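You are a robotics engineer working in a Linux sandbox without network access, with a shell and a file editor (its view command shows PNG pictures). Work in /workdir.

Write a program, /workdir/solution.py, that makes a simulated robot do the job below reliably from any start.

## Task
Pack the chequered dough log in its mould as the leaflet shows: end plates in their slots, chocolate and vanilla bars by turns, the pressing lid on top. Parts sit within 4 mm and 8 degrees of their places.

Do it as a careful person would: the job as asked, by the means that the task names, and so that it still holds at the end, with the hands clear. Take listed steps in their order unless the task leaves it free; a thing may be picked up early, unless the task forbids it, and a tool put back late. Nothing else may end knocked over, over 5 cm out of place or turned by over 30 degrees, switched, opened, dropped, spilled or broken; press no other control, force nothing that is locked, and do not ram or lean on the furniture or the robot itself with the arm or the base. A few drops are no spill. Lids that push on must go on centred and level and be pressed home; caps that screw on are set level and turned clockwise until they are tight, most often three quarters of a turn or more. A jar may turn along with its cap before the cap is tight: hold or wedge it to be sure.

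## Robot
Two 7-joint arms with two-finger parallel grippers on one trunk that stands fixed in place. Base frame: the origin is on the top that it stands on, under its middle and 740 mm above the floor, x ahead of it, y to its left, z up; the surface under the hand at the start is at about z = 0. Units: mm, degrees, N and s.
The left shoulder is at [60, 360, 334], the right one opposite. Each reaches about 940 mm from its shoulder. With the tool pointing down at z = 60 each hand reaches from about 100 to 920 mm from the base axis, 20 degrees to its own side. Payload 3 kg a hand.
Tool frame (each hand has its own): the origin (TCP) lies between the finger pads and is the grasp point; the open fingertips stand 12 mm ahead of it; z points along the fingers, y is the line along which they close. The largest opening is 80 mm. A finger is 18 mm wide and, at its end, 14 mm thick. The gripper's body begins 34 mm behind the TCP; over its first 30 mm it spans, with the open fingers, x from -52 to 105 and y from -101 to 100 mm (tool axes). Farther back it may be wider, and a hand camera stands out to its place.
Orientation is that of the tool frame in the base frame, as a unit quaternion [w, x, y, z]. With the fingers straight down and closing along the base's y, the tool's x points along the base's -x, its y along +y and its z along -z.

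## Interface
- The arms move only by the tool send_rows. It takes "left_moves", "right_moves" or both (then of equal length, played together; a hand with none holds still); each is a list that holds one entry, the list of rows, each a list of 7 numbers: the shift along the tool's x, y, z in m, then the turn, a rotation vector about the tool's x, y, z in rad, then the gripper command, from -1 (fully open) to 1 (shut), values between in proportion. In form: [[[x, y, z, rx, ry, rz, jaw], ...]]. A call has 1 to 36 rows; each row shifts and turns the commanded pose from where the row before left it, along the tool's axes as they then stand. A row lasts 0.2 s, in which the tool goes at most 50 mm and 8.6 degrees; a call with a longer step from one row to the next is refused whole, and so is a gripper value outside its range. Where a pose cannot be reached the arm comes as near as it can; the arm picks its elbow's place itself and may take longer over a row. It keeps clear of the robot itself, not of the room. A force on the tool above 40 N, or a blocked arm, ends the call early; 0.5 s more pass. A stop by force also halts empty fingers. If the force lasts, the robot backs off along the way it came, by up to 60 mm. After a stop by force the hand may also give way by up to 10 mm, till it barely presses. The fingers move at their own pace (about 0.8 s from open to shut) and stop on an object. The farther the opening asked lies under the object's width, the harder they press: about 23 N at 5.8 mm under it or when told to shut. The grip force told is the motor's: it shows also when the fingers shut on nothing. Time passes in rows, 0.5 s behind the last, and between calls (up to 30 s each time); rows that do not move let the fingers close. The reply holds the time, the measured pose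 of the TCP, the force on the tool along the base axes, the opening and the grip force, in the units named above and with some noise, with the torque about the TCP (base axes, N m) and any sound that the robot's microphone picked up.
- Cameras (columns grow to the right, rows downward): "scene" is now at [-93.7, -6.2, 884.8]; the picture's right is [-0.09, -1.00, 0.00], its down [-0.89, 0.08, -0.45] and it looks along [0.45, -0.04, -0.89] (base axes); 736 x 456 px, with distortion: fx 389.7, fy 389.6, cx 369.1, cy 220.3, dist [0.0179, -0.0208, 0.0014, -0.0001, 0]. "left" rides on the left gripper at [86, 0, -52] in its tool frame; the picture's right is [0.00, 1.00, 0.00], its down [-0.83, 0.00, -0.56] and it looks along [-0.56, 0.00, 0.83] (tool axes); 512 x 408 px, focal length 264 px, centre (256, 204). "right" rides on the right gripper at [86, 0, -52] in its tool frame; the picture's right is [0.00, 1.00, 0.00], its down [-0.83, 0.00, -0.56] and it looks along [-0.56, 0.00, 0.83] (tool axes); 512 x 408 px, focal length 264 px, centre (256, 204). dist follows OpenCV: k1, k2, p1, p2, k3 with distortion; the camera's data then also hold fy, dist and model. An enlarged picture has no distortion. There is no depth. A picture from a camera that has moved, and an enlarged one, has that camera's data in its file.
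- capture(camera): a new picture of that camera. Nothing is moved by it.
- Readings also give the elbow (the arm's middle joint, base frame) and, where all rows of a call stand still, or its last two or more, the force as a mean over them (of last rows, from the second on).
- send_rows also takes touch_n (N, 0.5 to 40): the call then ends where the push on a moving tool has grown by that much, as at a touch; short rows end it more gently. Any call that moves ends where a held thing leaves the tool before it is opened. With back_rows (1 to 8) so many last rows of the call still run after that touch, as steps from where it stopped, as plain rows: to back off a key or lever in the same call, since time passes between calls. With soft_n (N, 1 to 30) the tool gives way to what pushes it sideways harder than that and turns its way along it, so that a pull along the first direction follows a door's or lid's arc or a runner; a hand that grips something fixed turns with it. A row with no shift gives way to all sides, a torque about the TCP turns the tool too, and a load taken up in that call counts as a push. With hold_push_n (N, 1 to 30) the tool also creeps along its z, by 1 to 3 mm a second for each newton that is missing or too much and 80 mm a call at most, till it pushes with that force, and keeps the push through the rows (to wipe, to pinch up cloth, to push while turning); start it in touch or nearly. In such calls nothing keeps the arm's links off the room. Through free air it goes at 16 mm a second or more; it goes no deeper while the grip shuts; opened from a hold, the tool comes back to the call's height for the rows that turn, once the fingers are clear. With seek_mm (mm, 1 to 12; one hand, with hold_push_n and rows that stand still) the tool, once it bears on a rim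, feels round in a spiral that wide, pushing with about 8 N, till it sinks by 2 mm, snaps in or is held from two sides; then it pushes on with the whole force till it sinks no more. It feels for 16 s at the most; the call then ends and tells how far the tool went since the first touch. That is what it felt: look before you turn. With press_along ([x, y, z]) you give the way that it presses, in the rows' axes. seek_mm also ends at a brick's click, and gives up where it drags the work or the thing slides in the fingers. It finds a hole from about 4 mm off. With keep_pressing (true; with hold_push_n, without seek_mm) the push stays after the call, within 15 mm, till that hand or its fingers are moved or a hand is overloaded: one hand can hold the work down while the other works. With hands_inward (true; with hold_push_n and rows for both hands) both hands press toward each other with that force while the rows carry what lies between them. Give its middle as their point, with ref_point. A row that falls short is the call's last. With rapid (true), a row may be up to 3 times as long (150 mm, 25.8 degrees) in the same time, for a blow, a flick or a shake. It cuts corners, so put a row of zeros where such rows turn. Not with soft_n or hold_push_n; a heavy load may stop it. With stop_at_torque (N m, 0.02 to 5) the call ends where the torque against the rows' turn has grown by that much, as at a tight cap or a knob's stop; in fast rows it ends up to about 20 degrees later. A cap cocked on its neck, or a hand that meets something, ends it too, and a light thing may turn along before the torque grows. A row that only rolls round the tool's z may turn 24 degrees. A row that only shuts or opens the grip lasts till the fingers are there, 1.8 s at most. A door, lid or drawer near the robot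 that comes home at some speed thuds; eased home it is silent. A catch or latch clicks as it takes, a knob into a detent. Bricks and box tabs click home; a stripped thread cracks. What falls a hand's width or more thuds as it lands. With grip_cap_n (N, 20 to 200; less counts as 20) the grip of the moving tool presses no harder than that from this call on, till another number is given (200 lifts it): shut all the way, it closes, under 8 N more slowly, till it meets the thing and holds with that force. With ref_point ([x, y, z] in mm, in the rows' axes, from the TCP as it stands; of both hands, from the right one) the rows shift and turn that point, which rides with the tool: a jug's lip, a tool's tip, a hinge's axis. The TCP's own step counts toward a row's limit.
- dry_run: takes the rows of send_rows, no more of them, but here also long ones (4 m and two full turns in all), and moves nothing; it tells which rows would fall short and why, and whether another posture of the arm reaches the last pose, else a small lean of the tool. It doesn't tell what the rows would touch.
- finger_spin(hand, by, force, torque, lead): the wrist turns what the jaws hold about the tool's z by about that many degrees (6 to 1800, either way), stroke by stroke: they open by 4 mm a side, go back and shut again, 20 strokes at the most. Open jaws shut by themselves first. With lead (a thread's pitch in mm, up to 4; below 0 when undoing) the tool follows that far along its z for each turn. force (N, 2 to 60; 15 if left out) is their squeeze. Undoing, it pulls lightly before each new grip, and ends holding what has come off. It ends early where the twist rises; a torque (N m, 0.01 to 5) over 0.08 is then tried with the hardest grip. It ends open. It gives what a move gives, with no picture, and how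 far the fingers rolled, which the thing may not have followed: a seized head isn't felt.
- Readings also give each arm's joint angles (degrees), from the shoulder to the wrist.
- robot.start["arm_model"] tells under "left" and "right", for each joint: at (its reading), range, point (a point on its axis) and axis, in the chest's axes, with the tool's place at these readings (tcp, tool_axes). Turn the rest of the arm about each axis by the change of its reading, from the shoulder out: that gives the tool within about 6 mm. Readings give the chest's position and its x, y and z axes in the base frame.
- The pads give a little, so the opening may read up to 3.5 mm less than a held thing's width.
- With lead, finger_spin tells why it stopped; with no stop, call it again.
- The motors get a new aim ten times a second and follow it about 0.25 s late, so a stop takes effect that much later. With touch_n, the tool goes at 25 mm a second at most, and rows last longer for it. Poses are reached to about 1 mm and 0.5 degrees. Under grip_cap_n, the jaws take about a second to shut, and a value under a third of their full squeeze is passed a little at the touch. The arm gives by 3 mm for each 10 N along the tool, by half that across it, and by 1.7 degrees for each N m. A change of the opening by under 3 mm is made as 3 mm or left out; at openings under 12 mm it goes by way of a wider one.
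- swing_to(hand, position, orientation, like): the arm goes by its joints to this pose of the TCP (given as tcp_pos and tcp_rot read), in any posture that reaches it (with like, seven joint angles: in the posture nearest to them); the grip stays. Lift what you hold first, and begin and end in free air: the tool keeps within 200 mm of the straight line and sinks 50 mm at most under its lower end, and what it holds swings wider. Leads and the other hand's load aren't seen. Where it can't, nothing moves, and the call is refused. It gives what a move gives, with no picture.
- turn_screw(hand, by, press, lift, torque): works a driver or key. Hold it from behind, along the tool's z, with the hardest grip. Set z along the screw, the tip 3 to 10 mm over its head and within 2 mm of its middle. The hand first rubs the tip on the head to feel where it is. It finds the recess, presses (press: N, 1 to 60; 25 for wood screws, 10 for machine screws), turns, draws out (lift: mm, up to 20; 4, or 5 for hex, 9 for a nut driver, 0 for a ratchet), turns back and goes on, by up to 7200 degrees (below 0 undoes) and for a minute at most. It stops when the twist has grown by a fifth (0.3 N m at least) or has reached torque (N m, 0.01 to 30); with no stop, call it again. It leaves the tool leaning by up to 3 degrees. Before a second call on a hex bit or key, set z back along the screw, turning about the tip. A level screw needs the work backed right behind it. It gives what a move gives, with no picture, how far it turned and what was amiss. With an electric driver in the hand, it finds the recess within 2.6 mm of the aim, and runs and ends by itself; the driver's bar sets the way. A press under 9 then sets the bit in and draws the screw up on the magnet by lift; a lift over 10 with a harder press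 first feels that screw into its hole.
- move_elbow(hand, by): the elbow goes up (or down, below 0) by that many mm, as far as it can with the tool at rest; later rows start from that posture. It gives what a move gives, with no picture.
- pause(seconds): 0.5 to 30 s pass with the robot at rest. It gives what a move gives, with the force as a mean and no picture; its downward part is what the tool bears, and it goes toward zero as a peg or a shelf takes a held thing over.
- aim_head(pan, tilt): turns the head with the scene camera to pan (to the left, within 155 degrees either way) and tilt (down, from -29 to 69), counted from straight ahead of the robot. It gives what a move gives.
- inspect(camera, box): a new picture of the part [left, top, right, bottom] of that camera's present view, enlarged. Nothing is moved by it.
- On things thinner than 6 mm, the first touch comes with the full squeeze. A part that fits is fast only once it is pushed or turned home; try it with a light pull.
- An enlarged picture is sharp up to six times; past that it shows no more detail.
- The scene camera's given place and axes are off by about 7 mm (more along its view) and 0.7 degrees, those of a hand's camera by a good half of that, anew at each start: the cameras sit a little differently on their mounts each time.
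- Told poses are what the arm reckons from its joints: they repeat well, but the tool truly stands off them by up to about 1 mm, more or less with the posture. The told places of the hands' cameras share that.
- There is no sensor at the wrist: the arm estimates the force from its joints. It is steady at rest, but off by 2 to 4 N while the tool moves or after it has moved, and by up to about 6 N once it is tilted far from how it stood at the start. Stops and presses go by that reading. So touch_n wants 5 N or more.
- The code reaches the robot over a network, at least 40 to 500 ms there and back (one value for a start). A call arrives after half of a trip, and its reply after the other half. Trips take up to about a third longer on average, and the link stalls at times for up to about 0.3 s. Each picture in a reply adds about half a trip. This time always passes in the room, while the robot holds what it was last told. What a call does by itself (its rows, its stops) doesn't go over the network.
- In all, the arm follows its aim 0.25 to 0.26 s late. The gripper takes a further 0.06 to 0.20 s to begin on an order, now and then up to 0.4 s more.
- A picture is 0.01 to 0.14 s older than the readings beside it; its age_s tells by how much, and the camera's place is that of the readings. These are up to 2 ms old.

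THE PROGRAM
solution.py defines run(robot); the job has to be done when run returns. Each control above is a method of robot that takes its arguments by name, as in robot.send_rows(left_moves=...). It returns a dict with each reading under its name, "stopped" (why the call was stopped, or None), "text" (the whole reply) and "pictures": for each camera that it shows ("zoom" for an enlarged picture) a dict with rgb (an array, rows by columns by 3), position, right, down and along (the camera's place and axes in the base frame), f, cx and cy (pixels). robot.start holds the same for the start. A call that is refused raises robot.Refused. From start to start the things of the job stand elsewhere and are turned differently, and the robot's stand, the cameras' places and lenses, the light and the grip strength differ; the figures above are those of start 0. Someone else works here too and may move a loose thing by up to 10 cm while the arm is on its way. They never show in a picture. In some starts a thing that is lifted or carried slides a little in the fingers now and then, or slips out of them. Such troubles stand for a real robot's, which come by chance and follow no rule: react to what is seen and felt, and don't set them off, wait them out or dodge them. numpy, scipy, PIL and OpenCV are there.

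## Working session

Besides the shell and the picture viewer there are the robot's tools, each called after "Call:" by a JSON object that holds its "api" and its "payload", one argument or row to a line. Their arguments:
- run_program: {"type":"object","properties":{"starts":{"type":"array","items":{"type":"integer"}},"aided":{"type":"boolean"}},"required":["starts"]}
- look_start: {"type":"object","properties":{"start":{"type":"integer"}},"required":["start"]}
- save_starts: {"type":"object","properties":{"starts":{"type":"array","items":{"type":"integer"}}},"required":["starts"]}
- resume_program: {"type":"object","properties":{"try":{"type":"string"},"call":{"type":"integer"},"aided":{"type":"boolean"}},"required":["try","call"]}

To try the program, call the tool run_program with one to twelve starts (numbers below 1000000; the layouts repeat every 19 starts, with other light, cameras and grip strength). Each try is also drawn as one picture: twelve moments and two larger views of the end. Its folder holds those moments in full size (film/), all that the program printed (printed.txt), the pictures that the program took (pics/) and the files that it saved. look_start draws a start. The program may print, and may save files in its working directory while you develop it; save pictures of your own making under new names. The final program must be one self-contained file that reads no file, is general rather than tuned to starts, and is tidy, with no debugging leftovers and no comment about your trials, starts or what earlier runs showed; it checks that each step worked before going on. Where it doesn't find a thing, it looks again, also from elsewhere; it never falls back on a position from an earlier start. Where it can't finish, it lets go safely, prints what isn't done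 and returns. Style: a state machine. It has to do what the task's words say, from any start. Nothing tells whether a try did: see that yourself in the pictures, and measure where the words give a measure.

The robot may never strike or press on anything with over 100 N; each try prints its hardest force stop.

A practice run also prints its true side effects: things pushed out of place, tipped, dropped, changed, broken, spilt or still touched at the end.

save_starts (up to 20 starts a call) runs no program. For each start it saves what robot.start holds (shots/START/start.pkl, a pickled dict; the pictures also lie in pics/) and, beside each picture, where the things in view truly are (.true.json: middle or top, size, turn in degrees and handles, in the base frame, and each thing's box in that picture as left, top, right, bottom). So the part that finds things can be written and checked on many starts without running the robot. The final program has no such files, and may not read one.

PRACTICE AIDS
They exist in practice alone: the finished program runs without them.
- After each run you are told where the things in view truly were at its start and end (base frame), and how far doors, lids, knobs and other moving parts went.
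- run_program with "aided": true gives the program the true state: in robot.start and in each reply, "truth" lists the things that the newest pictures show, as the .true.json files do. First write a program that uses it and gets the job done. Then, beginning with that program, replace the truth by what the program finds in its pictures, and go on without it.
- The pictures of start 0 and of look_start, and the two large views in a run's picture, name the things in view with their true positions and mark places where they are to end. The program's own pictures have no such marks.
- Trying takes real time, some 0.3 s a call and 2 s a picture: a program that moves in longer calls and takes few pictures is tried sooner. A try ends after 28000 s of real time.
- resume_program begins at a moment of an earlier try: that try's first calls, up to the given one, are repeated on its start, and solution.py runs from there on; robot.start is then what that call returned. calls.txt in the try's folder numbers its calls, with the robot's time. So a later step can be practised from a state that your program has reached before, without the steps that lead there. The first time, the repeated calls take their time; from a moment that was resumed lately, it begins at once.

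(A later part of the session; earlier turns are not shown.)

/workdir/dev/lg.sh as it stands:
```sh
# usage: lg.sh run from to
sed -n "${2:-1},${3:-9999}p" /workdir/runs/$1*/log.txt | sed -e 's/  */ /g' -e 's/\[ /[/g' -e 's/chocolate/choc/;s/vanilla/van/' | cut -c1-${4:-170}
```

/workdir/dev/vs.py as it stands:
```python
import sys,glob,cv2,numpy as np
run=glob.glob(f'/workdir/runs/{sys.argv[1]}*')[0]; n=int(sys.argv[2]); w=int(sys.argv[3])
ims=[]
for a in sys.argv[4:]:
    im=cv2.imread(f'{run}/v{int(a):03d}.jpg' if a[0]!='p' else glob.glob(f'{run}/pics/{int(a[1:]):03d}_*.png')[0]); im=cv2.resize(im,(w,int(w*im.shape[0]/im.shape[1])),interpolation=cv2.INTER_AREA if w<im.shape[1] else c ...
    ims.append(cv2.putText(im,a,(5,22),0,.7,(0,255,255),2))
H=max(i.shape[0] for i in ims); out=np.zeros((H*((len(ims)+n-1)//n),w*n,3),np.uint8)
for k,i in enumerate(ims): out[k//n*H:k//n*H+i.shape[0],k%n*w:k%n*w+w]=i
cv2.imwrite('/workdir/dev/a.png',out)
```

```bash
cd /workdir; grep -n "pressing lid" runs/028_start2/log.txt | sed -e 's/  */ /g' | cut -c1-150 | head -40; sh dev/lg.sh 028_start2 205 248 170 | grep -v "fit board\|lid"; python dev/vs.py 028_start2 2 700 241 158 173 269
```

```text
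46: v10 settle pressing lid 0.57 at [ 280.5 -313.3 45.9] moved [-1.5 6.7 18. 0.1 -0. 2.5] err [-119.5 -86.3 17.9] 87.5 tilt 0.1/0 
47: v10 settle pressing lid 0.46 at [ 379.5 -223.5 27.9] moved [-2.2 1.9 0. 0.1 0. -4.5] err [-20.5 3.5 -0.1] 0.5 tilt 0.1/0 
48: v10 settle pressing lid 0.65 at [312.9 242.5 46. ] moved [-5.1 -3. 18. 0.1 0. -4. ] err [-87.1 469.5 18. ] 1.0 tilt 0.1/0 
49: v10 settle pressing lid 0.43 at [354. 250.7 28. ] moved [-5. 1.8 -0. 0. 0. -0.7] err [-46. 477.7 0. ] 14.3 tilt 0.0/0 
50: v10 settle pressing lid 0.34 at [ 315.3 -287.4 27.9] moved [-4.3 -0.1 -0. -0. 0. -9.4] err [-84.7 -60.4 -0.1] -54.4 tilt 0.0/0 
51: v10 settle pressing lid 0.56 at [ 434.5 -346. 27.9] moved [ 1.1 0.3 0. 0. 0. -3.3] err [ 34.5 -119. -0.1] 1.7 tilt 0.0/0 
52: v10 settle pressing lid 0.39 at [ 356.9 -142.8 38. ] moved [-4.9 15.5 20. 0. 0. -3.1] err [-43.1 84.2 10. ] -48.1 tilt 0.0/0 
60: v37 settle pressing lid 0.56 at [ 280.1 -296.3 45.9] moved [-1.9 5.7 18. 0.3 0. 2.2] err [-119.9 -69.3 17.9] 87.2 tilt 0.3/0 
61: v37 settle pressing lid 0.45 at [ 379.4 -223.5 27.9] moved [-2.1 2. 0. 0. 0. -3.1] err [-20.6 3.5 -0.1] 1.9 tilt 0.0/0 
62: v37 settle pressing lid 0.68 at [312.9 242.4 46. ] moved [-5.2 -3. 18. 0. 0. -4. ] err [-87.1 469.4 18. ] 1.0 tilt 0.1/0 
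63: v37 settle pressing lid 0.44 at [353. 251. 28.] moved [-4.4 2.6 -0. 0. 0. -0.8] err [-47. 478. 0.] 14.2 tilt 0.0/0 
64: v37 settle pressing lid 0.50 at [ 435.2 -346.1 27.9] moved [ 0.8 -0.3 0. 0. 0. -4.3] err [ 35.2 -119.1 -0.1] 0.7 tilt 0.0/0 
65: v37 settle pressing lid 0.42 at [ 355.1 -140.4 37.7] moved [-4.3 18.4 19.7 4.1 -6. -4.2] err [-44.9 86.6 9.7] -49.4 tilt 7.3/0 
66: v37 settle pressing lid 0.36 at [ 346.7 -287.1 44.2] moved [-8.7 15. 16.3 8.6 10. 8.5] err [-53.3 -60.1 16.2] -45.7 tilt 13.2/0 
258: v180 settle pressing lid 0.71 at [ 289.7 -325.7 18. ] moved [ 8.4 -30. -27.8 -0.3 -0. 0.9] err [-110.3 -98.7 -10. ] 88.0 tilt 0.0/0 
269: v185 settle pressing lid 0.55 at [ 285.4 -291.5 45.9] moved [ 5.4 4.6 -0. -0.1 0.1 -0.1] err [-114.6 -64.5 17.9] 87.1 tilt 0.2/0 
385: v269 settle pressing lid 0.60 at [ 279.9 -296.1 45.9] moved [-5.6 -4.4 0. 0.1 -0. -0.1] err [-120.1 -69.1 17.9] 87.1 tilt 0.2/0 
443: v307 settle pressing lid 0.66 at [ 287.3 -291.8 27.9] moved [ 1.9 -0.4 -18. -0.1 -0.1 0.3] err [-112.7 -64.8 -0.1] 87.5 tilt 0.0/0 
444: v307 settle pressing lid 0.88 at [ 399.8 -224.5 28. ] moved [ 3.6 -6. 0. -0.2 -0.2 -5.4] err [-0.2 2.5 -0. ] -0.3 tilt 0.2/0 
465: v324 settle pressing lid 0.90 at [ 400. -226.6 27.9] moved [-2.1 -0. -0. -0. 0.2 -0.3] err [ 0. 0.4 -0.1] -0.6 tilt 0.2/0 
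674: v496 settle pressing lid 0.88 at [ 399. -226.9 27.9] moved [-0.2 1. -0. 0.3 -0. 0.3] err [-1. 0.1 -0.1] -0.4 tilt 0.1/0 
679: v502 settle pressing lid 0.88 at [ 399. -226.9 27.9] moved [-0.2 1. -0. 0.3 -0. 0.3] err [-1. 0.1 -0.1] -0.4 tilt 0.1/0 
684: v508 settle pressing lid 0.88 at [ 399. -226.9 27.9] moved [-0.2 1. -0. 0.3 -0. 0.3] err [-1. 0.1 -0.1] -0.4 tilt 0.1/0 
689: v514 settle pressing lid 0.88 at [ 399. -226.9 27.9] moved [-0.2 1.1 -0. 0.3 -0. 0.3] err [-1. 0.1 -0.1] -0.4 tilt 0.1/0 
694: v520 settle pressing lid 0.88 at [ 399. -226.9 27.9] moved [-0.2 1. -0. 0.3 -0. 0.3] err [-1. 0.1 -0.1] -0.4 tilt 0.1/0 
699: v526 settle pressing lid 0.88 at [ 399. -226.9 27.9] moved [-0.2 1. -0. 0.3 -0. 0.3] err [-1. 0.1 -0.1] -0.4 tilt 0.1/0 
704: v532 settle pressing lid 0.87 at [ 399. -226.9 27.9] moved [-0.2 1. -0. 0.3 -0. 0.2] err [-1. 0.1 -0.1] -0.4 tilt 0.1/0 
709: v538 settle pressing lid 0.87 at [ 399. -226.9 27.9] moved [-0.2 1. -0. 0.3 -0. 0.3] err [-1. 0.1 -0.1] -0.4 tilt 0.1/0 
714: v544 settle pressing lid 0.87 at [ 399. -226.9 27.9] moved [-0.2 1. -0. 0.3 -0. 0.3] err [-1. 0.1 -0.1] -0.4 tilt 0.1/0 
719: v550 settle pressing lid 0.86 at [ 399. -226.9 27.9] moved [-0.2 1. -0. 0.3 -0. 0.3] err [-1. 0.1 -0.1] -0.4 tilt 0.1/0 
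724: v556 settle pressing lid 0.87 at [ 399. -226.9 27.9] moved [-0.2 1. -0. 0.3 -0. 0.3] err [-1. 0.1 -0.1] -0.4 tilt 0.1/0 
729: v562 settle pressing lid 0.88 at [ 399. -226.9 27.9] moved [-0.2 1. -0. 0.3 -0. 0.3] err [-1. 0.1 -0.1] -0.4 tilt 0.1/0 
734: v568 settle pressing lid 0.88 at [ 399. -226.9 27.9] moved [-0.2 1. -0. 0.3 -0. 0.3] err [-1. 0.1 -0.1] -0.4 tilt 0.1/0 
739: v574 settle pressing lid 0.87 at [ 399. -226.9 27.9] moved [-0.2 1. -0. 0.3 -0. 0.3] err [-1. 0.1 -0.1] -0.4 tilt 0.1/0 
 plan left [220.5 -206.2 18.6] cost 6 Push [197.2 -109. 18.6 0.7 -9.1 13.4] 90 [0. 0. 0.] 4.5
approach #145 t=257 cpu=83 bar 2 of layer 1
 #147 swing left [69. 19. 6. 110. -2. 51. -91.] off 0.4
 #148 l to [226.6 -236.6 224.3] off [0. 0.1 0.1] [-0.1 0.1 0.1] F [1.1, 1.7, -0.2] w 0.0 17.9
 #149 l to [226.6 -236.6 224.3] off [0. 0.1 0.1] [-0.1 0.1 0.1] F [1.1, 1.9, -0.2] w 0.0 17.7
 v150 settle van bar 1.00 at [220.8 -206.5 18.3] moved [0.2 -0.3 -0.4 -3.4 1.1 0.2] err [-1.2 0.5 -0.7] -0.4 tilt 8.9/9 
 dry every row is in reach
nudge #151 t=271 cpu=84 bar 2 of layer 1
 #152 l to [228. -236.7 70.4] off [0.7 -0.1 -0.3] [-0.2 -0.3 -0. ] F [0.1, -0.8, -0.1] w 0.0 17.8
 #153 l to [228. -236.7 35.4] off [0.4 0.1 -0. ] [-0.2 -0.3 -0. ] F [-0.1, 0.3, 1.4] w 0.0 18.0
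 #154 l to [228.1 -236.6 35.4] off [0.3 0.1 0.1] [-0.1 -0.2 -0. ] F [-0.1, 0.4, 1.5] w 0.0 17.8
 #155 l to [202.6 -131.5 35.4] off [0.3 -0.3 0.1] [0.1 0.1 -0.1] F [1.5, -2.2, -0.7] w 0.0 18.5
 #156 l to [202.7 -131.6 35.4] off [0.2 -0.3 -0. ] [0.2 0.2 -0.1] F [1.4, -2.2, -0.6] w 0.0 18.7
 #157 l to [204.1 -137.5 200. ] off [0.5 0.2 0.2] [0.1 0.2 -0.1] F [0.8, -1.3, -0.9] w 0.0 17.6
 v158 settle van bar 0.00 at [190.4 -119.7 9. ] moved [-10.5 -7.4 -8.4 4.4 7.7 8.3] err [-23.6 63.3 0. ] 6.6 tilt 0.0/90 
 v158 settle van bar 0.98 at [212.9 -182. 9. ] moved [-1.1 2.1 -0. 0. -0. -1.2] err [-1.1 1. -0. ] -0.2 tilt 0.0/90 
choose #158 t=286 cpu=84 bar 2 of layer 1
 plan left [212.9 -182. 9. ] cost 9 Drag [225.1 -128. 9. 0. -0. -40.2] 180 -20 35.0
approach #158 t=286 cpu=93 bar 2 of layer 1
 #159 swing left [20. 25. 54. 124. 0. 43. -93.] off 0.2
 #160 l to [182.7 -189.3 185. ] off [-0.2 0. -0.1] [0. 0. 0.] F [-0.2, 0.7, -1.4] w 0.0 17.4
 #161 l to [182.6 -189.3 185. ] off [-0.1 0. -0.2] [0. 0. 0.] F [-0.2, 0.7, -1.4] w 27.9 0.1
 v162 settle van bar 1.00 at [213.1 -182.1 9. ] moved [0.2 -0.1 0. -0. 0. 0.1] err [-0.9 0.9 0. ] -0.1 tilt 0.0/90 
 dry every row is in reach
close_in #163 t=301 cpu=94 bar 2 of layer 1
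 #164 l to [183.5 -189.9 65.8] off [-0. -0.3 -0.2] [0.1 0.1 -0.2] F [0.0, 0.5, 0.4] w 27.9 0.1
 v165 settle van bar 1.00 at [213.2 -182.2 9.1] moved [0. -0.1 0.1 -0. 0. 0.1] err [-0.8 0.8 0.1] -0.0 tilt 0.0/90 
 dry every row is in reach
nudge #166 t=303 cpu=94 bar 2 of layer 1
 #167 l to [176.2 -192.1 44.7] off [-0.6 0.3 -0.1] [-0. 0.1 0.2] F [-0.1, 1.1, 0.5] w 27.9 0.0
 #168 l to [168.8 -194.1 23.6] off [-0.5 -0.1 0.6] [0. -0. 0.3] F [-1.0, 0.8, 1.6] w 27.9 0.1
 #169 l to [168.6 -194.1 23.8] off [-0.4 0. 0.4] [-0. -0. 0.1] F [-1.0, 0.9, 1.8] w 17.7 1.5
 #170 l to [190. -98.5 26.5] off [-0.4 -0.6 -0.3] [-0.2 0.1 -0.1] F [1.3, -0.9, 2.3] w 17.1 0.0
 #171 l to [189.8 -98.7 26.4] off [0.2 -0.4 -0.1] [-0.1 0. -0.1] F [0.6, -1.0, 1.7] w 27.9 0.0
 #172 l to [196.4 -104.3 200. ] off [0.2 0.8 0.2] [-0.2 -0. -0. ] F [0.0, -0.9, -0.3] w 27.9 0.0
choose #173 t=320 cpu=94 bar 2 of layer 1
```

View /workdir/dev/a.png

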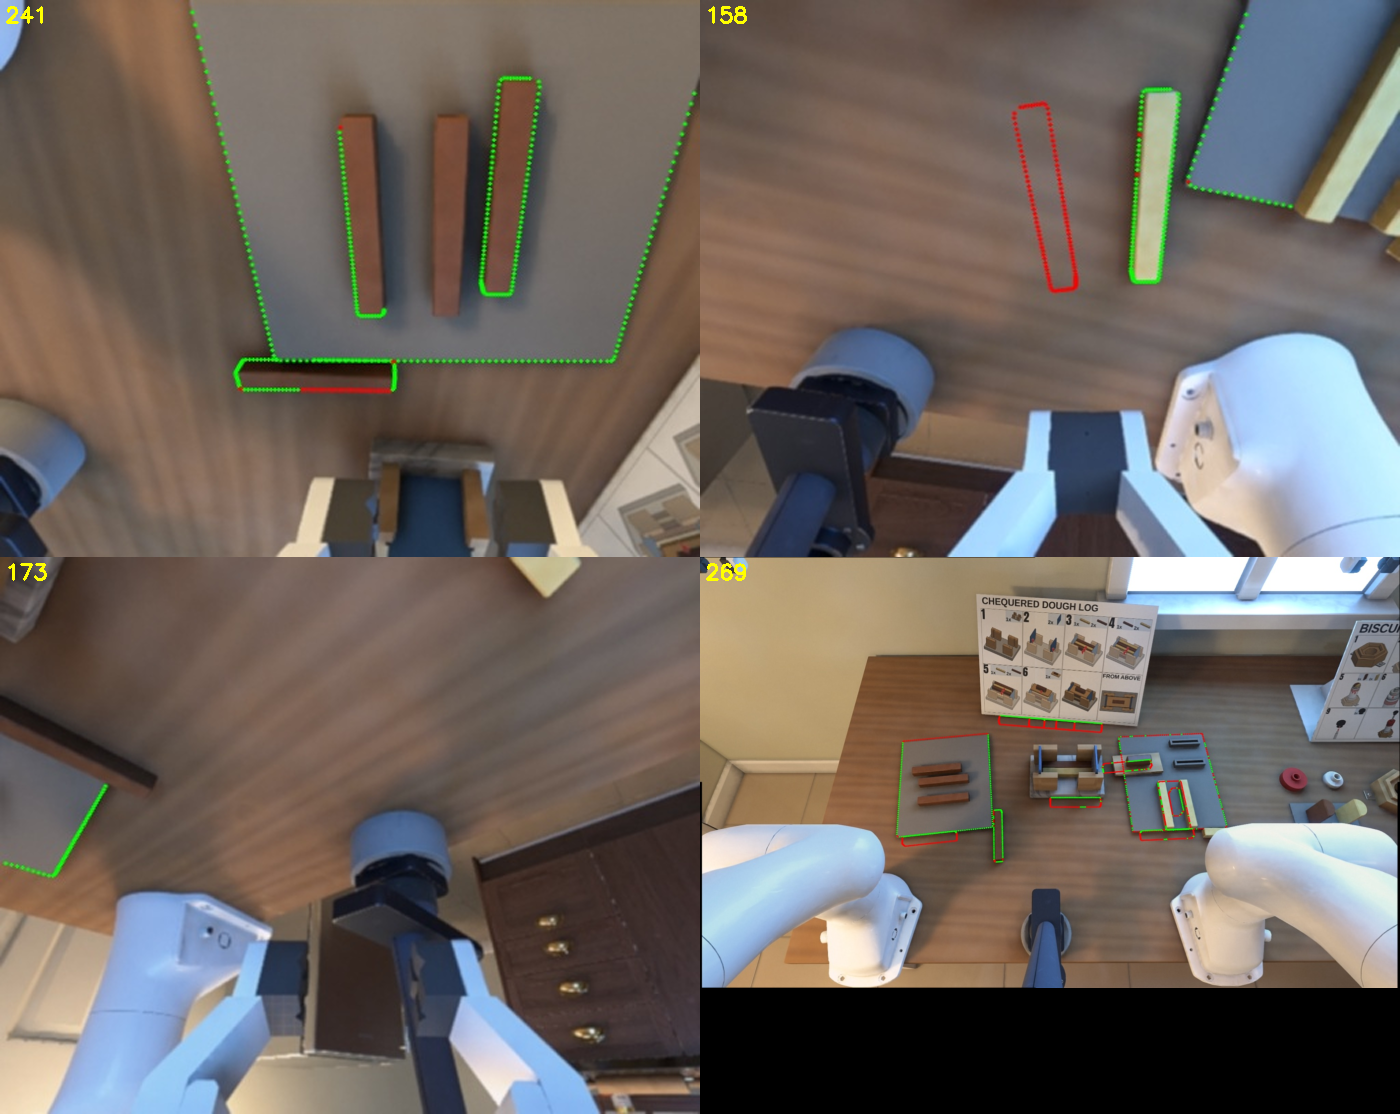

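```bash
cd /workdir; for r in 028_start14 028_start15 028_start3; do echo == $r; grep -n "!!\|STOPPED\|Push\|Drag\|^search\|examined" runs/$r/log.txt | sed -e 's/  */ /g' | cut -c1-150; done; cat dev/s2.py
```

```text
== 028_start14
35:search #30 t=49 cpu=38 end plate 1
41: examined vanilla bar [ 258. -410. 25.]
83: STOPPED send_rows stopped in row 1 (right hand): the force on the tool changed by as much as was asked; the commanded pose now lies on the row's l
429: plan right [ 252.1 -425.9 17.9] cost 29 Drag [ 305.1 -412. 17.9 10.6 -3.7 131.9] 180 30 35.0
455: !! Setback('the left arm finds no way')
499: plan right [255.5 284.3 19. ] cost 14 Drag [332.7 237.7 19. -0. 0.1 2. ] 180 -20 35.0
== 028_start15
45:search #29 t=52 cpu=46 end plate 1
61: examined chocolate bar [258. 364. 25.]
247: !! Setback('the left hand has no room at the chocolate bar')
401: !! Setback('the vanilla bar has slid too far in the fingers')
424:search #308 t=542 cpu=106 bar 3 of layer 2
444: examined chocolate bar [258. 364. 25.]
486: plan right [243.8 400. 19.2] cost 9 Drag [301.8 318.6 19.2 -0.2 -0.2 125.5] 0 -20 35.0
590: plan right [190.8 242.8 18.1] cost 16 Push [172.1 175.4 18.1 7.7 -6. 74.5] -90 [-25. -0. -0.] -4.0
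654: plan left [396.4 -67.2 27.9] cost 16 Push [ 413. -103.6 27.9 0.1 -0.1 24.5] 0 [ 0. 25. 0.] 0.0
== 028_start3
49:search #28 t=43 cpu=43 end plate 1
60: examined vanilla bar [ 282. -494. 25.]
73: examined vanilla bar [ 120. -362. 25.]
78: examined vanilla bar [120. 316. 25.]
96: examined vanilla bar [ 576. -422. 25.]
119: examined vanilla bar [222. 370. 25.]
132: examined vanilla bar [ 342. -248. 25.]
146: examined vanilla bar [ 348. -158. 25.]
582: plan right [204.5 248. 9. ] cost 20 Drag [258.4 149.7 9. -0.1 0. 103.2] 0 -20 35.0
exec(open('/workdir/dev/common.py').read())
_settle=settle; ims=[]
def crop(v,t,o,txt):
    im=draw(v,[t],o,scale=2); a=v.pixels(carry(inverse(v.pose),t.pose[:3,3]))[0]*2
    im=cv2.getRectSubPix(im,(380,380),(float(a[0]),float(a[1])))
    return cv2.putText(im,txt,(5,20),0,.6,(0,255,255),2)
def settle(t,v,o):
    s=_settle(t,v,o); d=min(apart(t.pose,q.pose)[0] for q in TT if q.shape is t.shape); c=v[0].likeness(t.shape,t.pose[None],4)[0]; out.append(f'{s:.2f}/{c:.2f}/{d:.0f}')
    if (d<20)!=(s>SURE) or (d<20 and s<.8): ims.append(crop(v[0],t,o,f'{n} {t.shape.name[:4]} {s:.2f} z{t.pose[2,3]:.0f} t{tilt_of(t.pose):.0f}'))
    return s
for run in sys.argv[1:]:
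    n=int(run.rstrip('/').split('start')[1])
    if os.path.exists(run+'/log.pkl'): v=View(Cam(),pickle.load(open(run+'/log.pkl','rb'))['tiles'])
    else: v=load_view(run,sorted(int(os.path.basename(f)[:-10]) for f in glob.glob(run+'/pics/*_zoom.json'))[:4])
    T=json.load(open(f'shots/{n%19}/pics/000_scene.true.json'))['things']
    TT=layout(n); known=[]; line=[]
    for sh,area,cnt in((MOULD,[[220,-350],[560,350]],1),(LEAFLET,[[400,-450],[700,450]],1),(BOARD,[[230,-520],[480,520]],2),(PLATE,[[120,-650],[650,650]],2),(VANILLA,[[120,-650],[650,650]],4),(CHOCOLATE,[[120,-650],[650,650]],5),(LID,[[120,-650],[650,650]],1)):
        t0=time.time(); out=[]; f=seek(sh,v,np.array(area),known,cnt)
        line+=[f'|{sh.name[:4]} {len(f)}',*out]
        if sh is MOULD:
            sh_=frame([t for t in TT if t.shape is MOULD][0].pose[:3,3]-f[0].pose[:3,3]); v.camera.fix=inverse(v.told)@sh_@v.told; f=[t for t in TT if t.shape is MOULD]; fit(f[0],[v],[],[.001]*6,reaches=(14,10,6,4,2.5,1.5,1,.7),camera_spread=[5,5,7,.6,.6,.6]); v.camera.corrected=True
        known+=f
    print(n,*line)
if ims: sheet(ims[:15],5)
```

```bash
cd /workdir; sh dev/lg.sh 028_start3 30 165 150 | grep -v "#.* [rl] to\|fit board" | awk '!/settle/ || $5>0.55 || $6>0.55' | head -60; echo; sh dev/lg.sh 028_start14 78 86 200; sh dev/lg.sh 028_start14 452 460 170; sh dev/lg.sh 028_start15 236 248 170;  sh dev/lg.sh 028_start15 386 424 170
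```

```text
 v9 settle choc bar 0.99 at [343.8 137.4 19. ] moved [-1.6 -0.1 -0. 0. 0. 3.6] err [-2.2 1.4 -0. ] 0.6 tilt 0.0/0 
 v9 settle choc bar 1.00 at [294.2 143. 19. ] moved [-3.1 0.3 -0. 0. 0. 3.6] err [-2.8 1. -0. ] 0.6 tilt 0.0/0 
 v9 settle choc bar 1.00 at [400.8 24.5 19. ] moved [-1.9 1.9 0. 0. 0. 0.8] err [-1.2 2.5 -0. ] 0.8 tilt 0.0/0 
 v9 settle choc bar 0.45 at [240.7 -287.1 9. ] moved [1.2 -1.5 0. -0. -0. 0.5] err [-161.3 -309.1 -10. ] -71.5 tilt 0.0/0 
 v9 settle choc bar 0.51 at [234.1 -373. 14.8] moved [13.4 3.5 5.8 -34.2 -1. -2. ] err [-167.9 -395. -4.2] -57.6 tilt 34.2/0 
 v9 settle choc bar 0.46 at [299.5 -158.4 9. ] moved [3.5 2.6 0. -0. 0. 2.6] err [-102.5 -180.4 -10. ] -61.4 tilt 0.0/0 
 v9 settle choc bar 0.86 at [200. 248.2 9. ] moved [4.9 -1.5 0. -0. -0. 2.1] err [-4. 0.2 0. ] 0.1 tilt 0.0/90 
 v9 settle choc bar 0.38 at [199.1 122.7 14.3] moved [-3.1 4.4 5.3 -33.5 0.9 3.5] err [-97.9 -19.3 -4.7] 0.0 tilt 33.5/0 
 v9 settle choc bar 0.46 at [605. 12.9 9. ] moved [2. -0.1 0. 0. -0. -0.6] err [203. -9.1 -10. ] 27.4 tilt 0.0/0 
 v9 settle choc bar 0.32 at [360.8 -49.2 9. ] moved [9.8 0.8 0. 0. -0. 0.1] err [-41.2 -71.2 -10. ] 28.1 tilt 0.0/0 
 v9 settle choc bar 0.30 at [298.9 -103.7 9. ] moved [-11.3 4.3 0. -0. 0. -5.6] err [-103.1 -125.7 -10. ] -61.6 tilt 0.0/0 
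 v9 settle choc bar 0.44 at [517.1 -245.3 14. ] moved [7.6 2.2 5. -0.3 5.2 -3.2] err [115.1 -267.3 -5. ] -67.3 tilt 5.2/0 
 v9 settle choc bar 0.35 at [523.2 -139.5 9. ] moved [-5.6 2.6 0. -0. -0. 0.6] err [121.2 -161.5 -10. ] -63.4 tilt 0.0/0 
 v9 settle choc bar 0.35 at [588.7 415. 9. ] moved [-0.3 3. -0. -0. -0. 0.3] err [192.7 285. -10. ] -82.7 tilt 0.0/0 
 v9 settle choc bar 0.16 at [288.1 151.6 19. ] moved [-8.1 -7.4 -0. 0. -0. 3.3] err [-8.9 9.6 -0. ] 8.3 tilt 0.0/0 
 v9 settle pressing lid 0.54 at [307.5 -461. 27.9] moved [-1.5 3. -0. -0.2 -0. 1.9] err [-135.5 -107. -0.1] 0.9 tilt 0.2/0 
 v9 settle pressing lid 0.56 at [306.4 -405.6 32.8] moved [-2.6 4.4 4.9 -13.1 0.5 1.8] err [-136.6 -51.6 4.8] 0.7 tilt 13.1/0 
 v9 settle pressing lid 0.93 at [445.5 -352.3 27.9] moved [1.5 3.7 0. 0.1 0. 2. ] err [2.5 1.7 -0.1] 1.0 tilt 0.2/0 
choose #28 t=43 cpu=43 None
search #28 t=43 cpu=43 end plate 1
 v37 settle van bar 0.71 at [312. -501.4 18.9] moved [-4. -3.4 0. 0. 0. 2.2] err [4. -8.4 -0.1] 1.2 tilt 0.0/0 
 v37 settle van bar 1.00 at [308.3 -385.1 18.9] moved [-0.7 0.9 -0. 0. 0. 2. ] err [2.3 0.9 -0.1] 1.0 tilt 0.0/0 
 v37 settle van bar 1.00 at [309.8 -439.2 18.9] moved [0.8 2.8 -0. 0. -0. 2. ] err [2.8 0.8 -0.1] 1.0 tilt 0.0/0 
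 #40 swing right [37. -71. -67. 163. -63. 79. 101.] off 0.2
 v42 best_fit van bar 1.00 at [307.5 -493.2 18.4] moved [0. 0. 0. 0. 0. 0.] err [-0.5 -0.2 -0.6] -0.0 tilt 0.2/0 TUMBLED 
 examined van bar [282. -494. 25.]
 #50 swing right [-2. -42. 27. 154. 20. 67. 101.] off 0.3
 v54 settle end plate 0.96 at [415.6 -466.7 50.9] moved [-1.9 7. -0. 0.1 0. -0.3] err [-2.4 -1.7 -0.1] 0.1 tilt 0.1/0 
 v54 settle end plate 1.00 at [475.7 -465.1 50.9] moved [-3.3 5.8 -0. 0. -0. -1.3] err [-2.3 -1.1 -0.1] 0.0 tilt 0.1/0 
 v54 settle van bar 1.00 at [253.7 -295.5 17.3] moved [0.8 2.9 -0.5 -2.1 0.3 -0.9] err [-1.3 0.5 -0.7] 0.3 tilt 9.0/9 
 v54 settle pressing lid 0.84 at [441.7 -355. 27.9] moved [-3.9 -2.6 -0. -0.2 -0. -0.9] err [-1.3 -1. -0.1] 0.1 tilt 0.0/0 
 v54 settle van bar 0.99 at [304. -385.1 18.9] moved [-4.3 0.1 -0. -0. -0. -0.9] err [-2. 0.9 -0.1] 0.0 tilt 0.0/0 
 v54 settle van bar 1.00 at [305.8 -492.6 18.6] moved [1.7 -0.6 -0.6 -0. -0. 0. ] err [-2.2 0.4 -0.4] -0.0 tilt 0.3/0 TUMBLED 
 v54 settle van bar 1.00 at [304.9 -439.2 18.9] moved [2.9 2.8 -0. 0. -0. 1.1] err [-2.1 0.8 -0.1] 0.1 tilt 0.0/0 
 v54 settle van bar 1.00 at [305.8 -492.2 18.9] moved [3.8 5.8 -0. 0. -0. 1.2] err [-2.2 0.8 -0.1] 0.2 tilt 0.0/0 
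 v54 settle van bar 0.69 at [541.1 -357. 12.4] moved [7.8 6.2 3.4 14.8 -0.1 -0.4] err [235.1 29. -6.6] 86.6 tilt 14.8/0 
 examined van bar [120. -362. 25.]
 #60 swing left [-2. -42. 27. 154. 20. 67. 101.] off 0.2
 v64 settle choc bar 1.00 at [202.6 248.2 9. ] moved [0.7 -2.6 0. 0. 0. 0.2] err [-1.4 0.2 0. ] 0.3 tilt 0.0/90 
 examined van bar [120. 316. 25.]
 #69 swing right [-5. -38. 1. 154. 1. 64. -94.] off 0.4
 v73 settle choc bar 1.00 at [397.4 129.4 19. ] moved [-2. -4.1 0. -0. -0. -0.8] err [1.4 -0.6 -0. ] -0.2 tilt 0.0/0 
 v73 settle choc bar 1.00 at [347.9 135.8 19. ] moved [-1.2 -4.3 0. -0. 0. -0.9] err [1.9 -0.2 -0. ] -0.3 tilt 0.0/0 
 v73 settle choc bar 1.00 at [298.4 142.2 19. ] moved [-0.3 -4.3 0. -0. 0. -0.7] err [1.4 0.2 -0. ] -0.1 tilt 0.0/0 
 v73 settle choc bar 1.00 at [403.2 21.7 19. ] moved [-3.3 1.4 -0. -0. 0. -1.2] err [1.2 -0.3 -0. ] -0.4 tilt 0.0/0 
 v73 settle choc bar 0.99 at [205.7 249.3 9. ] moved [1.9 -2.6 -0. 0. 0.1 -1. ] err [1.7 1.3 -0. ] -0.7 tilt 0.1/90 
 v73 settle van bar 1.00 at [305.5 -438.7 18.9] moved [3.5 3.3 -0. 0. -0. 1.1] err [-1.5 1.3 -0.1] 0.1 tilt 0.0/0 
 v73 settle van bar 0.49 at [443.7 -374.9 28.9] moved [1.7 -2.9 10. 0. 0. 1. ] err [137.7 11.1 9.9] -0.0 tilt 0.0/0 
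 v73 settle van bar 0.71 at [542. -360.4 12. ] moved [-2.6 4.9 3. 13.5 -0.8 -0.1] err [236. 25.6 -7. ] 86.8 tilt 13.5/0 
 v73 settle van bar 0.57 at [589.4 -413.3 11.9] moved [0.4 0.7 2.9 0.5 2.5 -2.2] err [282.4 26.7 -7.1] -3.2 tilt 2.5/0 
 #77 swing right [-20. -5. 12. 143. 2. 42. 71.] off 2.8
 v79 best_fit van bar 0.31 at [611.5 -413.7 20.4] moved [0. 0. 0. 0. 0. 0.] err [304.5 26.3 1.4] -2.0 tilt 25.8/0 TUMBLED 
 examined van bar [576. -422. 25.]
 #89 swing left [-5. -38. 1. 154. 1. 64. -94.] off 0.2
 v93 settle van bar 0.93 at [261.8 -296.9 17.4] moved [-0.2 -8.2 -0.2 0.6 0.1 1.1] err [6.8 -0.9 -0.6] 1.3 tilt 8.9/9 
 v93 settle choc bar 1.00 at [398.4 131.2 19. ] moved [1.9 -0.7 0. -0.1 0.1 0.8] err [2.4 1.2 -0. ] 0.6 tilt 0.1/0 
 v93 settle choc bar 1.00 at [348.8 136.7 19. ] moved [1. -0.7 0. 0. 0. 0.8] err [2.8 0.7 -0. ] 0.5 tilt 0.1/0 
 v93 settle choc bar 1.00 at [299.3 142.2 19. ] moved [0.1 -0.9 0. -0. -0. 0.8] err [2.3 0.2 -0. ] 0.7 tilt 0.0/0 
 v93 settle choc bar 0.97 at [405.9 23.6 19. ] moved [-1.5 -2.9 -0. -0. -0.1 0.8] err [3.9 1.6 -0. ] 0.4 tilt 0.1/0 
 v93 settle choc bar 0.98 at [205.4 247. 9. ] moved [-0.4 -3. -0. -0. -0.1 -0.3] err [1.4 -1. -0. ] -0.0 tilt 0.1/90 

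 v63 fit mould 0.92 at [369.8 -50.2 -0.2] moved [-1.1 -0.9 -0.2 -0. -0. 0.1] err [-0.2 -0.2 -0.2] -0.1 tilt 0.0/0 
lower #63 t=128 cpu=52 end plate 1
 #64 r to [372. 14.8 165.4] off [0.1 0.3 -0.7] [-0.1 0.4 -0. ] F [-0.6, -1.0, 1.3] w 4.3 42.9
 #65 r to [372. 14.8 107.4] off [-0.3 -0.3 -1.2] [-0.1 0.2 -0.1] F [1.0, 1.0, -0.8] w 4.3 43.4
 #66 r to [372. 14.8 106.4] off [-0.3 -0.4 -0.2] [-0.1 0.2 -0.1] F [1.3, 0.9, -0.7] w 4.3 42.6
 STOPPED send_rows stopped in row 1 (right hand): the force on the tool changed by as much as was asked; the commanded pose now lies on the row's line, as far along as the tool got
 #67 r to [372. 14.8 94.4] off [0.1 0.1 -0.1] [-0.1 -0.1 -0. ] F [-0.2, 2.1, 1.5] w 4.3 43.5
 #68 r to [372.1 14.9 94.2] off [-0.1 -0.1 -0.1] [0. -0. -0.1] F [-0.3, 1.9, 1.0] w 15.5 0.1
 #69 r to [372. 14.8 119.2] off [0. 0.1 -0.8] [0. -0. -0.1] F [-0.5, 1.0, 0.6] w 15.5 0.1
choose #342 t=534 cpu=100 bar 2 of layer 3
 plan left [306.1 -411.3 18.9] cost 24 [0. 0. 14. 0. 10. 0.] 28 0
approach #342 t=534 cpu=101 bar 2 of layer 3
 !! Setback('the left arm finds no way')
recover #360 t=568 cpu=101 bar 2 of layer 3
 #361 l to [242.5 -362. 363.2] off [0.5 0.5 -0.3] [-0.2 -0.1 -0.1] F [-0.9, -0.6, -0.1] w 28.4 0.1
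choose #361 t=570 cpu=101 bar 2 of layer 3
 plan left [306.1 -411.3 18.9] cost 23 [0. 0. 14. 15.7 0. 179.3] 28 0
approach #361 t=570 cpu=102 bar 2 of layer 3
 #179 l to [414.7 424.3 221.5] off [0. 0. 0.] [0. 0. 0.] F [0.1, 1.0, -1.1] w 28.1 0.1
 v180 settle choc bar 0.92 at [374.5 434.8 19. ] moved [-0.3 1.2 -0. -0. -0. 0.1] err [0.5 0.8 0. ] 0.2 tilt 0.0/0 
 v180 fit board 0.00 at [324.5 -162.5 -0.1] moved [0. 0. 0. 0. 0. 0.] err [16.5 -531.5 -5.1] -2.8 tilt 0.0/0 
 v180 fit board 0.98 at [308.6 368.7 0. ] moved [1.6 -1. -0. -0. 0. -0.3] err [0.6 -0.3 -5. ] -0.1 tilt 0.0/0 
 v180 settle choc bar 0.98 at [419.8 281.6 19. ] moved [0. 1.2 0. -0. 0. 0.2] err [0.8 0.6 0. ] 0.1 tilt 0.1/0 
 v180 settle choc bar 1.00 at [244. 401.8 18.1] moved [1.4 -1.2 -1.1 0. 0.1 -0.1] err [0. 0.8 -0.9] 0.3 tilt 0.4/0 TUMBLED 
 dry every row is in reach
close_in #181 t=334 cpu=77 bar 3 of layer 1
 #182 l to [374.5 434.8 77.5] off [0.6 0.2 0.4] [-0.2 0.1 -0.2] F [-0.5, -0.6, -0.4] w 28.1 0.1
 v183 settle choc bar 0.96 at [374.3 434.2 19. ] moved [-0.6 0.1 0. -0. 0. -0.2] err [0.3 0.2 0. ] 0.0 tilt 0.1/0 
 dry left hand would fall short: row 4, 5, 6, 7, 8, 9, 10, 11 (row 4: the arm would meet the robot's body; short by 68.0 mm and 0.0 degrees; another posture of the arm re
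 !! Setback('the left hand has no room at the choc bar')
recover #184 t=338 cpu=77 bar 3 of layer 1
 v285 settle van bar 1.00 at [189.8 -254.9 18.4] moved [0.2 0.3 0.3 0.9 -0.4 -0. ] err [1.8 0.1 0.4] -0.2 tilt 9.4/9 
 dry every row is in reach
grasp #286 t=497 cpu=95 bar 3 of layer 2
 #287 l to [195. -250.5 55.5] off [0.7 -0.2 -0.3] [-0. -0.1 0. ] F [1.7, 0.3, -0.8] w 28.1 0.1
 #288 l to [187.3 -254.9 33.2] off [-0.3 -0.3 -0.5] [-0. -0.1 0. ] F [0.7, -0.5, -0.3] w 28.1 0.0
 #289 l to [187.2 -255. 33.1] off [0. -0.2 -0.3] [-0. -0.1 0. ] F [0.6, -0.6, -0.2] w 17.3 0.9
 #290 l to [187.1 -255.2 52.7] off [0. -0.1 -0.4] [-0. 0. -0.] F [-0.1, -0.8, -0.5] w 17.8 1.2
 #291 l to [187.1 -255.2 154.8] off [0.3 0. 0.2] [0. -0.1 0.1] F [0.1, 0.0, -2.3] w 17.8 1.6
 v292 settle_held van bar 1.00 at [191. -254.4 140.1] moved [1.2 -0.3 -0. 0. -0.2 -0.3] err [3. 0.6 1.1] -0.4 tilt 9.7/9 
bring #292 t=506 cpu=95 bar 3 of layer 2
 #293 l to [302.1 101.9 145.6] off [-0.2 0.5 -1.1] [-0.3 -0.1 0.2] F [0.1, -1.1, -1.5] w 18.0 1.6
 #294 l to [302.1 101.9 131.6] off [-0.5 -0.8 -0.2] [0. -0.2 -0. ] F [0.8, 0.3, -2.0] w 18.0 1.8
 v295 settle_held van bar 0.89 at [301.9 99.2 116.5] moved [0.5 -0.1 -0.4 -0.1 -0.5 0.1] err [0.9 -1.8 0.5] -0.2 tilt 0.5/0 
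 v295 fit mould 0.96 at [320.9 100.2 -0.2] moved [0. 0.1 -0.2 0. 0. 0. ] err [0.9 0.2 -0.2] -0.2 tilt 0.0/0 
lower #295 t=513 cpu=97 bar 3 of layer 2
 !! Setback('the van bar has slid too far in the fingers')
recover #295 t=513 cpu=97 bar 3 of layer 2
 #296 l to [302. 88.8 200. ] off [0. 0.6 -0. ] [-0.2 -0. -0. ] F [1.8, -0.6, -3.3] w 18.0 2.2
put_back #296 t=517 cpu=97 bar 3 of layer 2
 #297 l to [187.1 -255.2 155.7] off [-0.3 -0.2 -0. ] [0.2 0.3 0.1] F [0.2, 0.0, -2.4] w 17.3 0.5
 #298 l to [187.1 -255.2 57.7] off [-0.5 -0. -0.6] [0.1 0.3 -0. ] F [-0.5, 0.2, -1.9] w 17.3 1.2
 #299 l to [187.1 -255.2 33.7] off [0.1 0.1 0.1] [0.1 0.3 -0. ] F [-0.2, -2.0, -0.6] w 17.5 1.4
 #300 l to [187.1 -255.2 33.7] off [0.2 0.2 -0.1] [0.1 -0.1 0.1] F [0.0, -1.5, -1.9] w 28.6 0.0
 #301 l to [187.2 -255.2 58.7] off [0.2 0.1 0.4] [0.1 -0.2 -0. ] F [0.5, -1.4, -0.2] w 28.6 0.1
 #302 l to [187.2 -255.1 152. ] off [0. 0.6 0.4] [-0. -0.1 0.1] F [1.2, -1.0, -2.3] w 28.6 0.2
choose #302 t=534 cpu=97 bar 3 of layer 2
revisit #302 t=534 cpu=97 bar 3 of layer 2
 #304 swing left [-21. -42. 73. 153. 51. 55. -79.] off 3.8
check #304 t=538 cpu=97 bar 3 of layer 2
 #305 l to [302.2 70.3 200. ] off [-0. 0.5 -0. ] [-0. -0.3 -0.1] F [-0.6, -1.3, 0.5] w 28.6 0.1
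 #307 l to [380.9 70. 200. ] off [-0.1 0.1 0.3] [-0. -0.2 -0.1] F [-1.3, -0.6, -1.5] w 28.6 0.1
 v306 fit mould 0.92 at [321.3 100.5 0.2] moved [0.3 -0.4 0.2 -0. -0. -0. ] err [1.3 0.5 0.2] -0.3 tilt 0.0/0 
 v306 best_fit van bar 0.49 at [303.6 101.8 47. ] moved [1.2 -1.2 -0.2 0. -0.1 0.1] err [-16.4 0.8 18. ] -0.1 tilt 0.1/0 
 v306 settle van bar 0.78 at [289.1 154.1 95.1] moved [7. -11.6 66.1 0.1 -0. 1.6] err [-49.9 54.1 48.1] -0.4 tilt 0.1/0 
 v306 settle van bar 0.55 at [377. 130.8 19. ] moved [-2.7 -1.7 -10. -0. -0. 1.8] err [38. 30.8 -28. ] -0.2 tilt 0.0/0 
 v308 settle van bar 0.98 at [367.3 118.7 9. ] moved [-7.6 1.8 -38. -0. 0. -6.4] err [28.3 18.7 -38. ] -0.4 tilt 0.0/0 
 v308 settle van bar 0.68 at [356.4 18.7 9. ] moved [-53.1 2.8 -92. 0. 0. -0.8] err [17.4 -81.3 -38. ] -10.8 tilt 0.0/0 
choose #308 t=542 cpu=106 bar 3 of layer 2
search #308 t=542 cpu=106 bar 3 of layer 2
```

```bash
cd /workdir; python dev/vs.py 028_start3 2 760 54 64 73 9; sh dev/lg.sh 028_start3 100 175 130 | grep "van bar\|^[a-z]\|swing"
```

```text
 v93 settle van bar 0.93 at [261.8 -296.9 17.4] moved [-0.2 -8.2 -0.2 0.6 0.1 1.1] err [6.8 -0.9 -0.6] 1.3 tilt 8.9/9 
 v93 settle van bar 0.96 at [314.8 -441.4 18.9] moved [9.2 -2.9 0.1 -0. 0. 1.8] err [7.8 -1.4 -0.1] 1.9 tilt 0.0/0 
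 v93 settle van bar 0.95 at [316.8 -497.5 19. ] moved [0.8 -13.5 0.1 0.1 0. 2.2] err [8.8 -4.5 -0. ] 1.2 tilt 0.1/0 
 v93 settle van bar 1.00 at [315.1 -372.4 24.4] moved [6.1 20.6 5.5 -0.4 -4.1 9.7] err [9.1 13.6 5.4] 8.7 tilt 4.1/0 
 v93 settle van bar 0.42 at [273.1 -227.2 21.5] moved [11.4 3. 12.5 1. 10.5 1.8] err [18.1 68.8 3.5] 0.9 tilt 10.5/9 
 v93 settle van bar 0.36 at [476.4 443.6 9. ] moved [-7.6 3.6 0. -0. -0. 0.6] err [221.4 739.6 -9. ] -80.4 tilt 0.0/9 
 v93 settle van bar 0.46 at [315.9 -561.4 9. ] moved [-0.1 -0.4 0. 0. 0. 0.8] err [7.9 -68.4 -10. ] -0.2 tilt 0.0/0 
 v93 settle van bar 0.95 at [314.8 -441.3 18.9] moved [-1.2 -6.3 0. 0. -0. 3.1] err [7.8 -1.3 -0.1] 2.1 tilt 0.0/0 
 #97 swing right [68. 47. 9. 64. -7. 69. 66.] off 0.4
 v99 best_fit van bar 0.41 at [282.9 435.6 6. ] moved [0. 0. 0. 0. 0. 0.] err [27.9 731.6 -12. ] -81.2 tilt 14.0/9 TUMBLED 
 examined van bar [222. 370. 25.]
 #106 swing right [30. -24. 8. 143. 4. 60. 36.] off 0.5
 v110 settle van bar 0.58 at [549.1 -360.4 18.6] moved [4.6 -2. 9.6 -28.5 -0.7 -0.1] err [243.1 25.6 -0.4] 87.1 tilt 28.5/0 
 #125 swing right [80. -68. -64. 165. -60. 75. 56.] off 3.9
 v127 best_fit van bar 0.44 at [333.8 -165.8 74.2] moved [0. 0. 0. 0. 0. 0.] err [78.8 130.2 56.2] 8.6 tilt 8.5/9 TUMBLED 
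 examined van bar [342. -248. 25.]
 #135 swing left [30. -24. 8. 143. 4. 60. 36.] off 0.3
 v139 settle van bar 0.33 at [524.1 439.2 9. ] moved [1.9 0.9 0. 0. 0. 4.5] err [269.1 735.2 -9. ] -80.5 tilt 0.0/9 
 #142 swing right [-37. -74. 72. 156. 67. 83. 66.] off 4.1
 v144 best_fit van bar 0.28 at [331.6 -229.4 64.5] moved [0. 0. 0. 0. 0. 0.] err [76.6 66.6 46.5] 8.4 tilt 44.2/9 TUMBLED 
 examined van bar [348. -158. 25.]
choose #148 t=281 cpu=101 end plate 1
approach #148 t=281 cpu=101 end plate 1
 #150 swing right [-10. -23. -6. 152. -3. 51. -104.] off 1.2
 v153 settle van bar 0.47 at [590.1 -414.3 12.2] moved [7.5 1.8 3.2 -0.1 -2.3 2.4] err [283.1 25.7 -6.8] -2.6 tilt 2.3/0 
 v153 settle van bar 0.87 at [494.3 -385.4 9. ] moved [6.5 -2.3 -9.9 0. -0. -5.4] err [188.3 0.6 -10. ] 89.6 tilt 0.0/0 
 v153 settle van bar 0.15 at [351.3 -496.9 9. ] moved [1.4 0.3 -9.9 -0. -0. 4.5] err [43.3 -3.9 -10. ] -16.5 tilt 0.0/0 
close_in #154 t=290 cpu=103 end plate 1
grasp #160 t=296 cpu=103 end plate 1
bring #166 t=303 cpu=104 end plate 1
```

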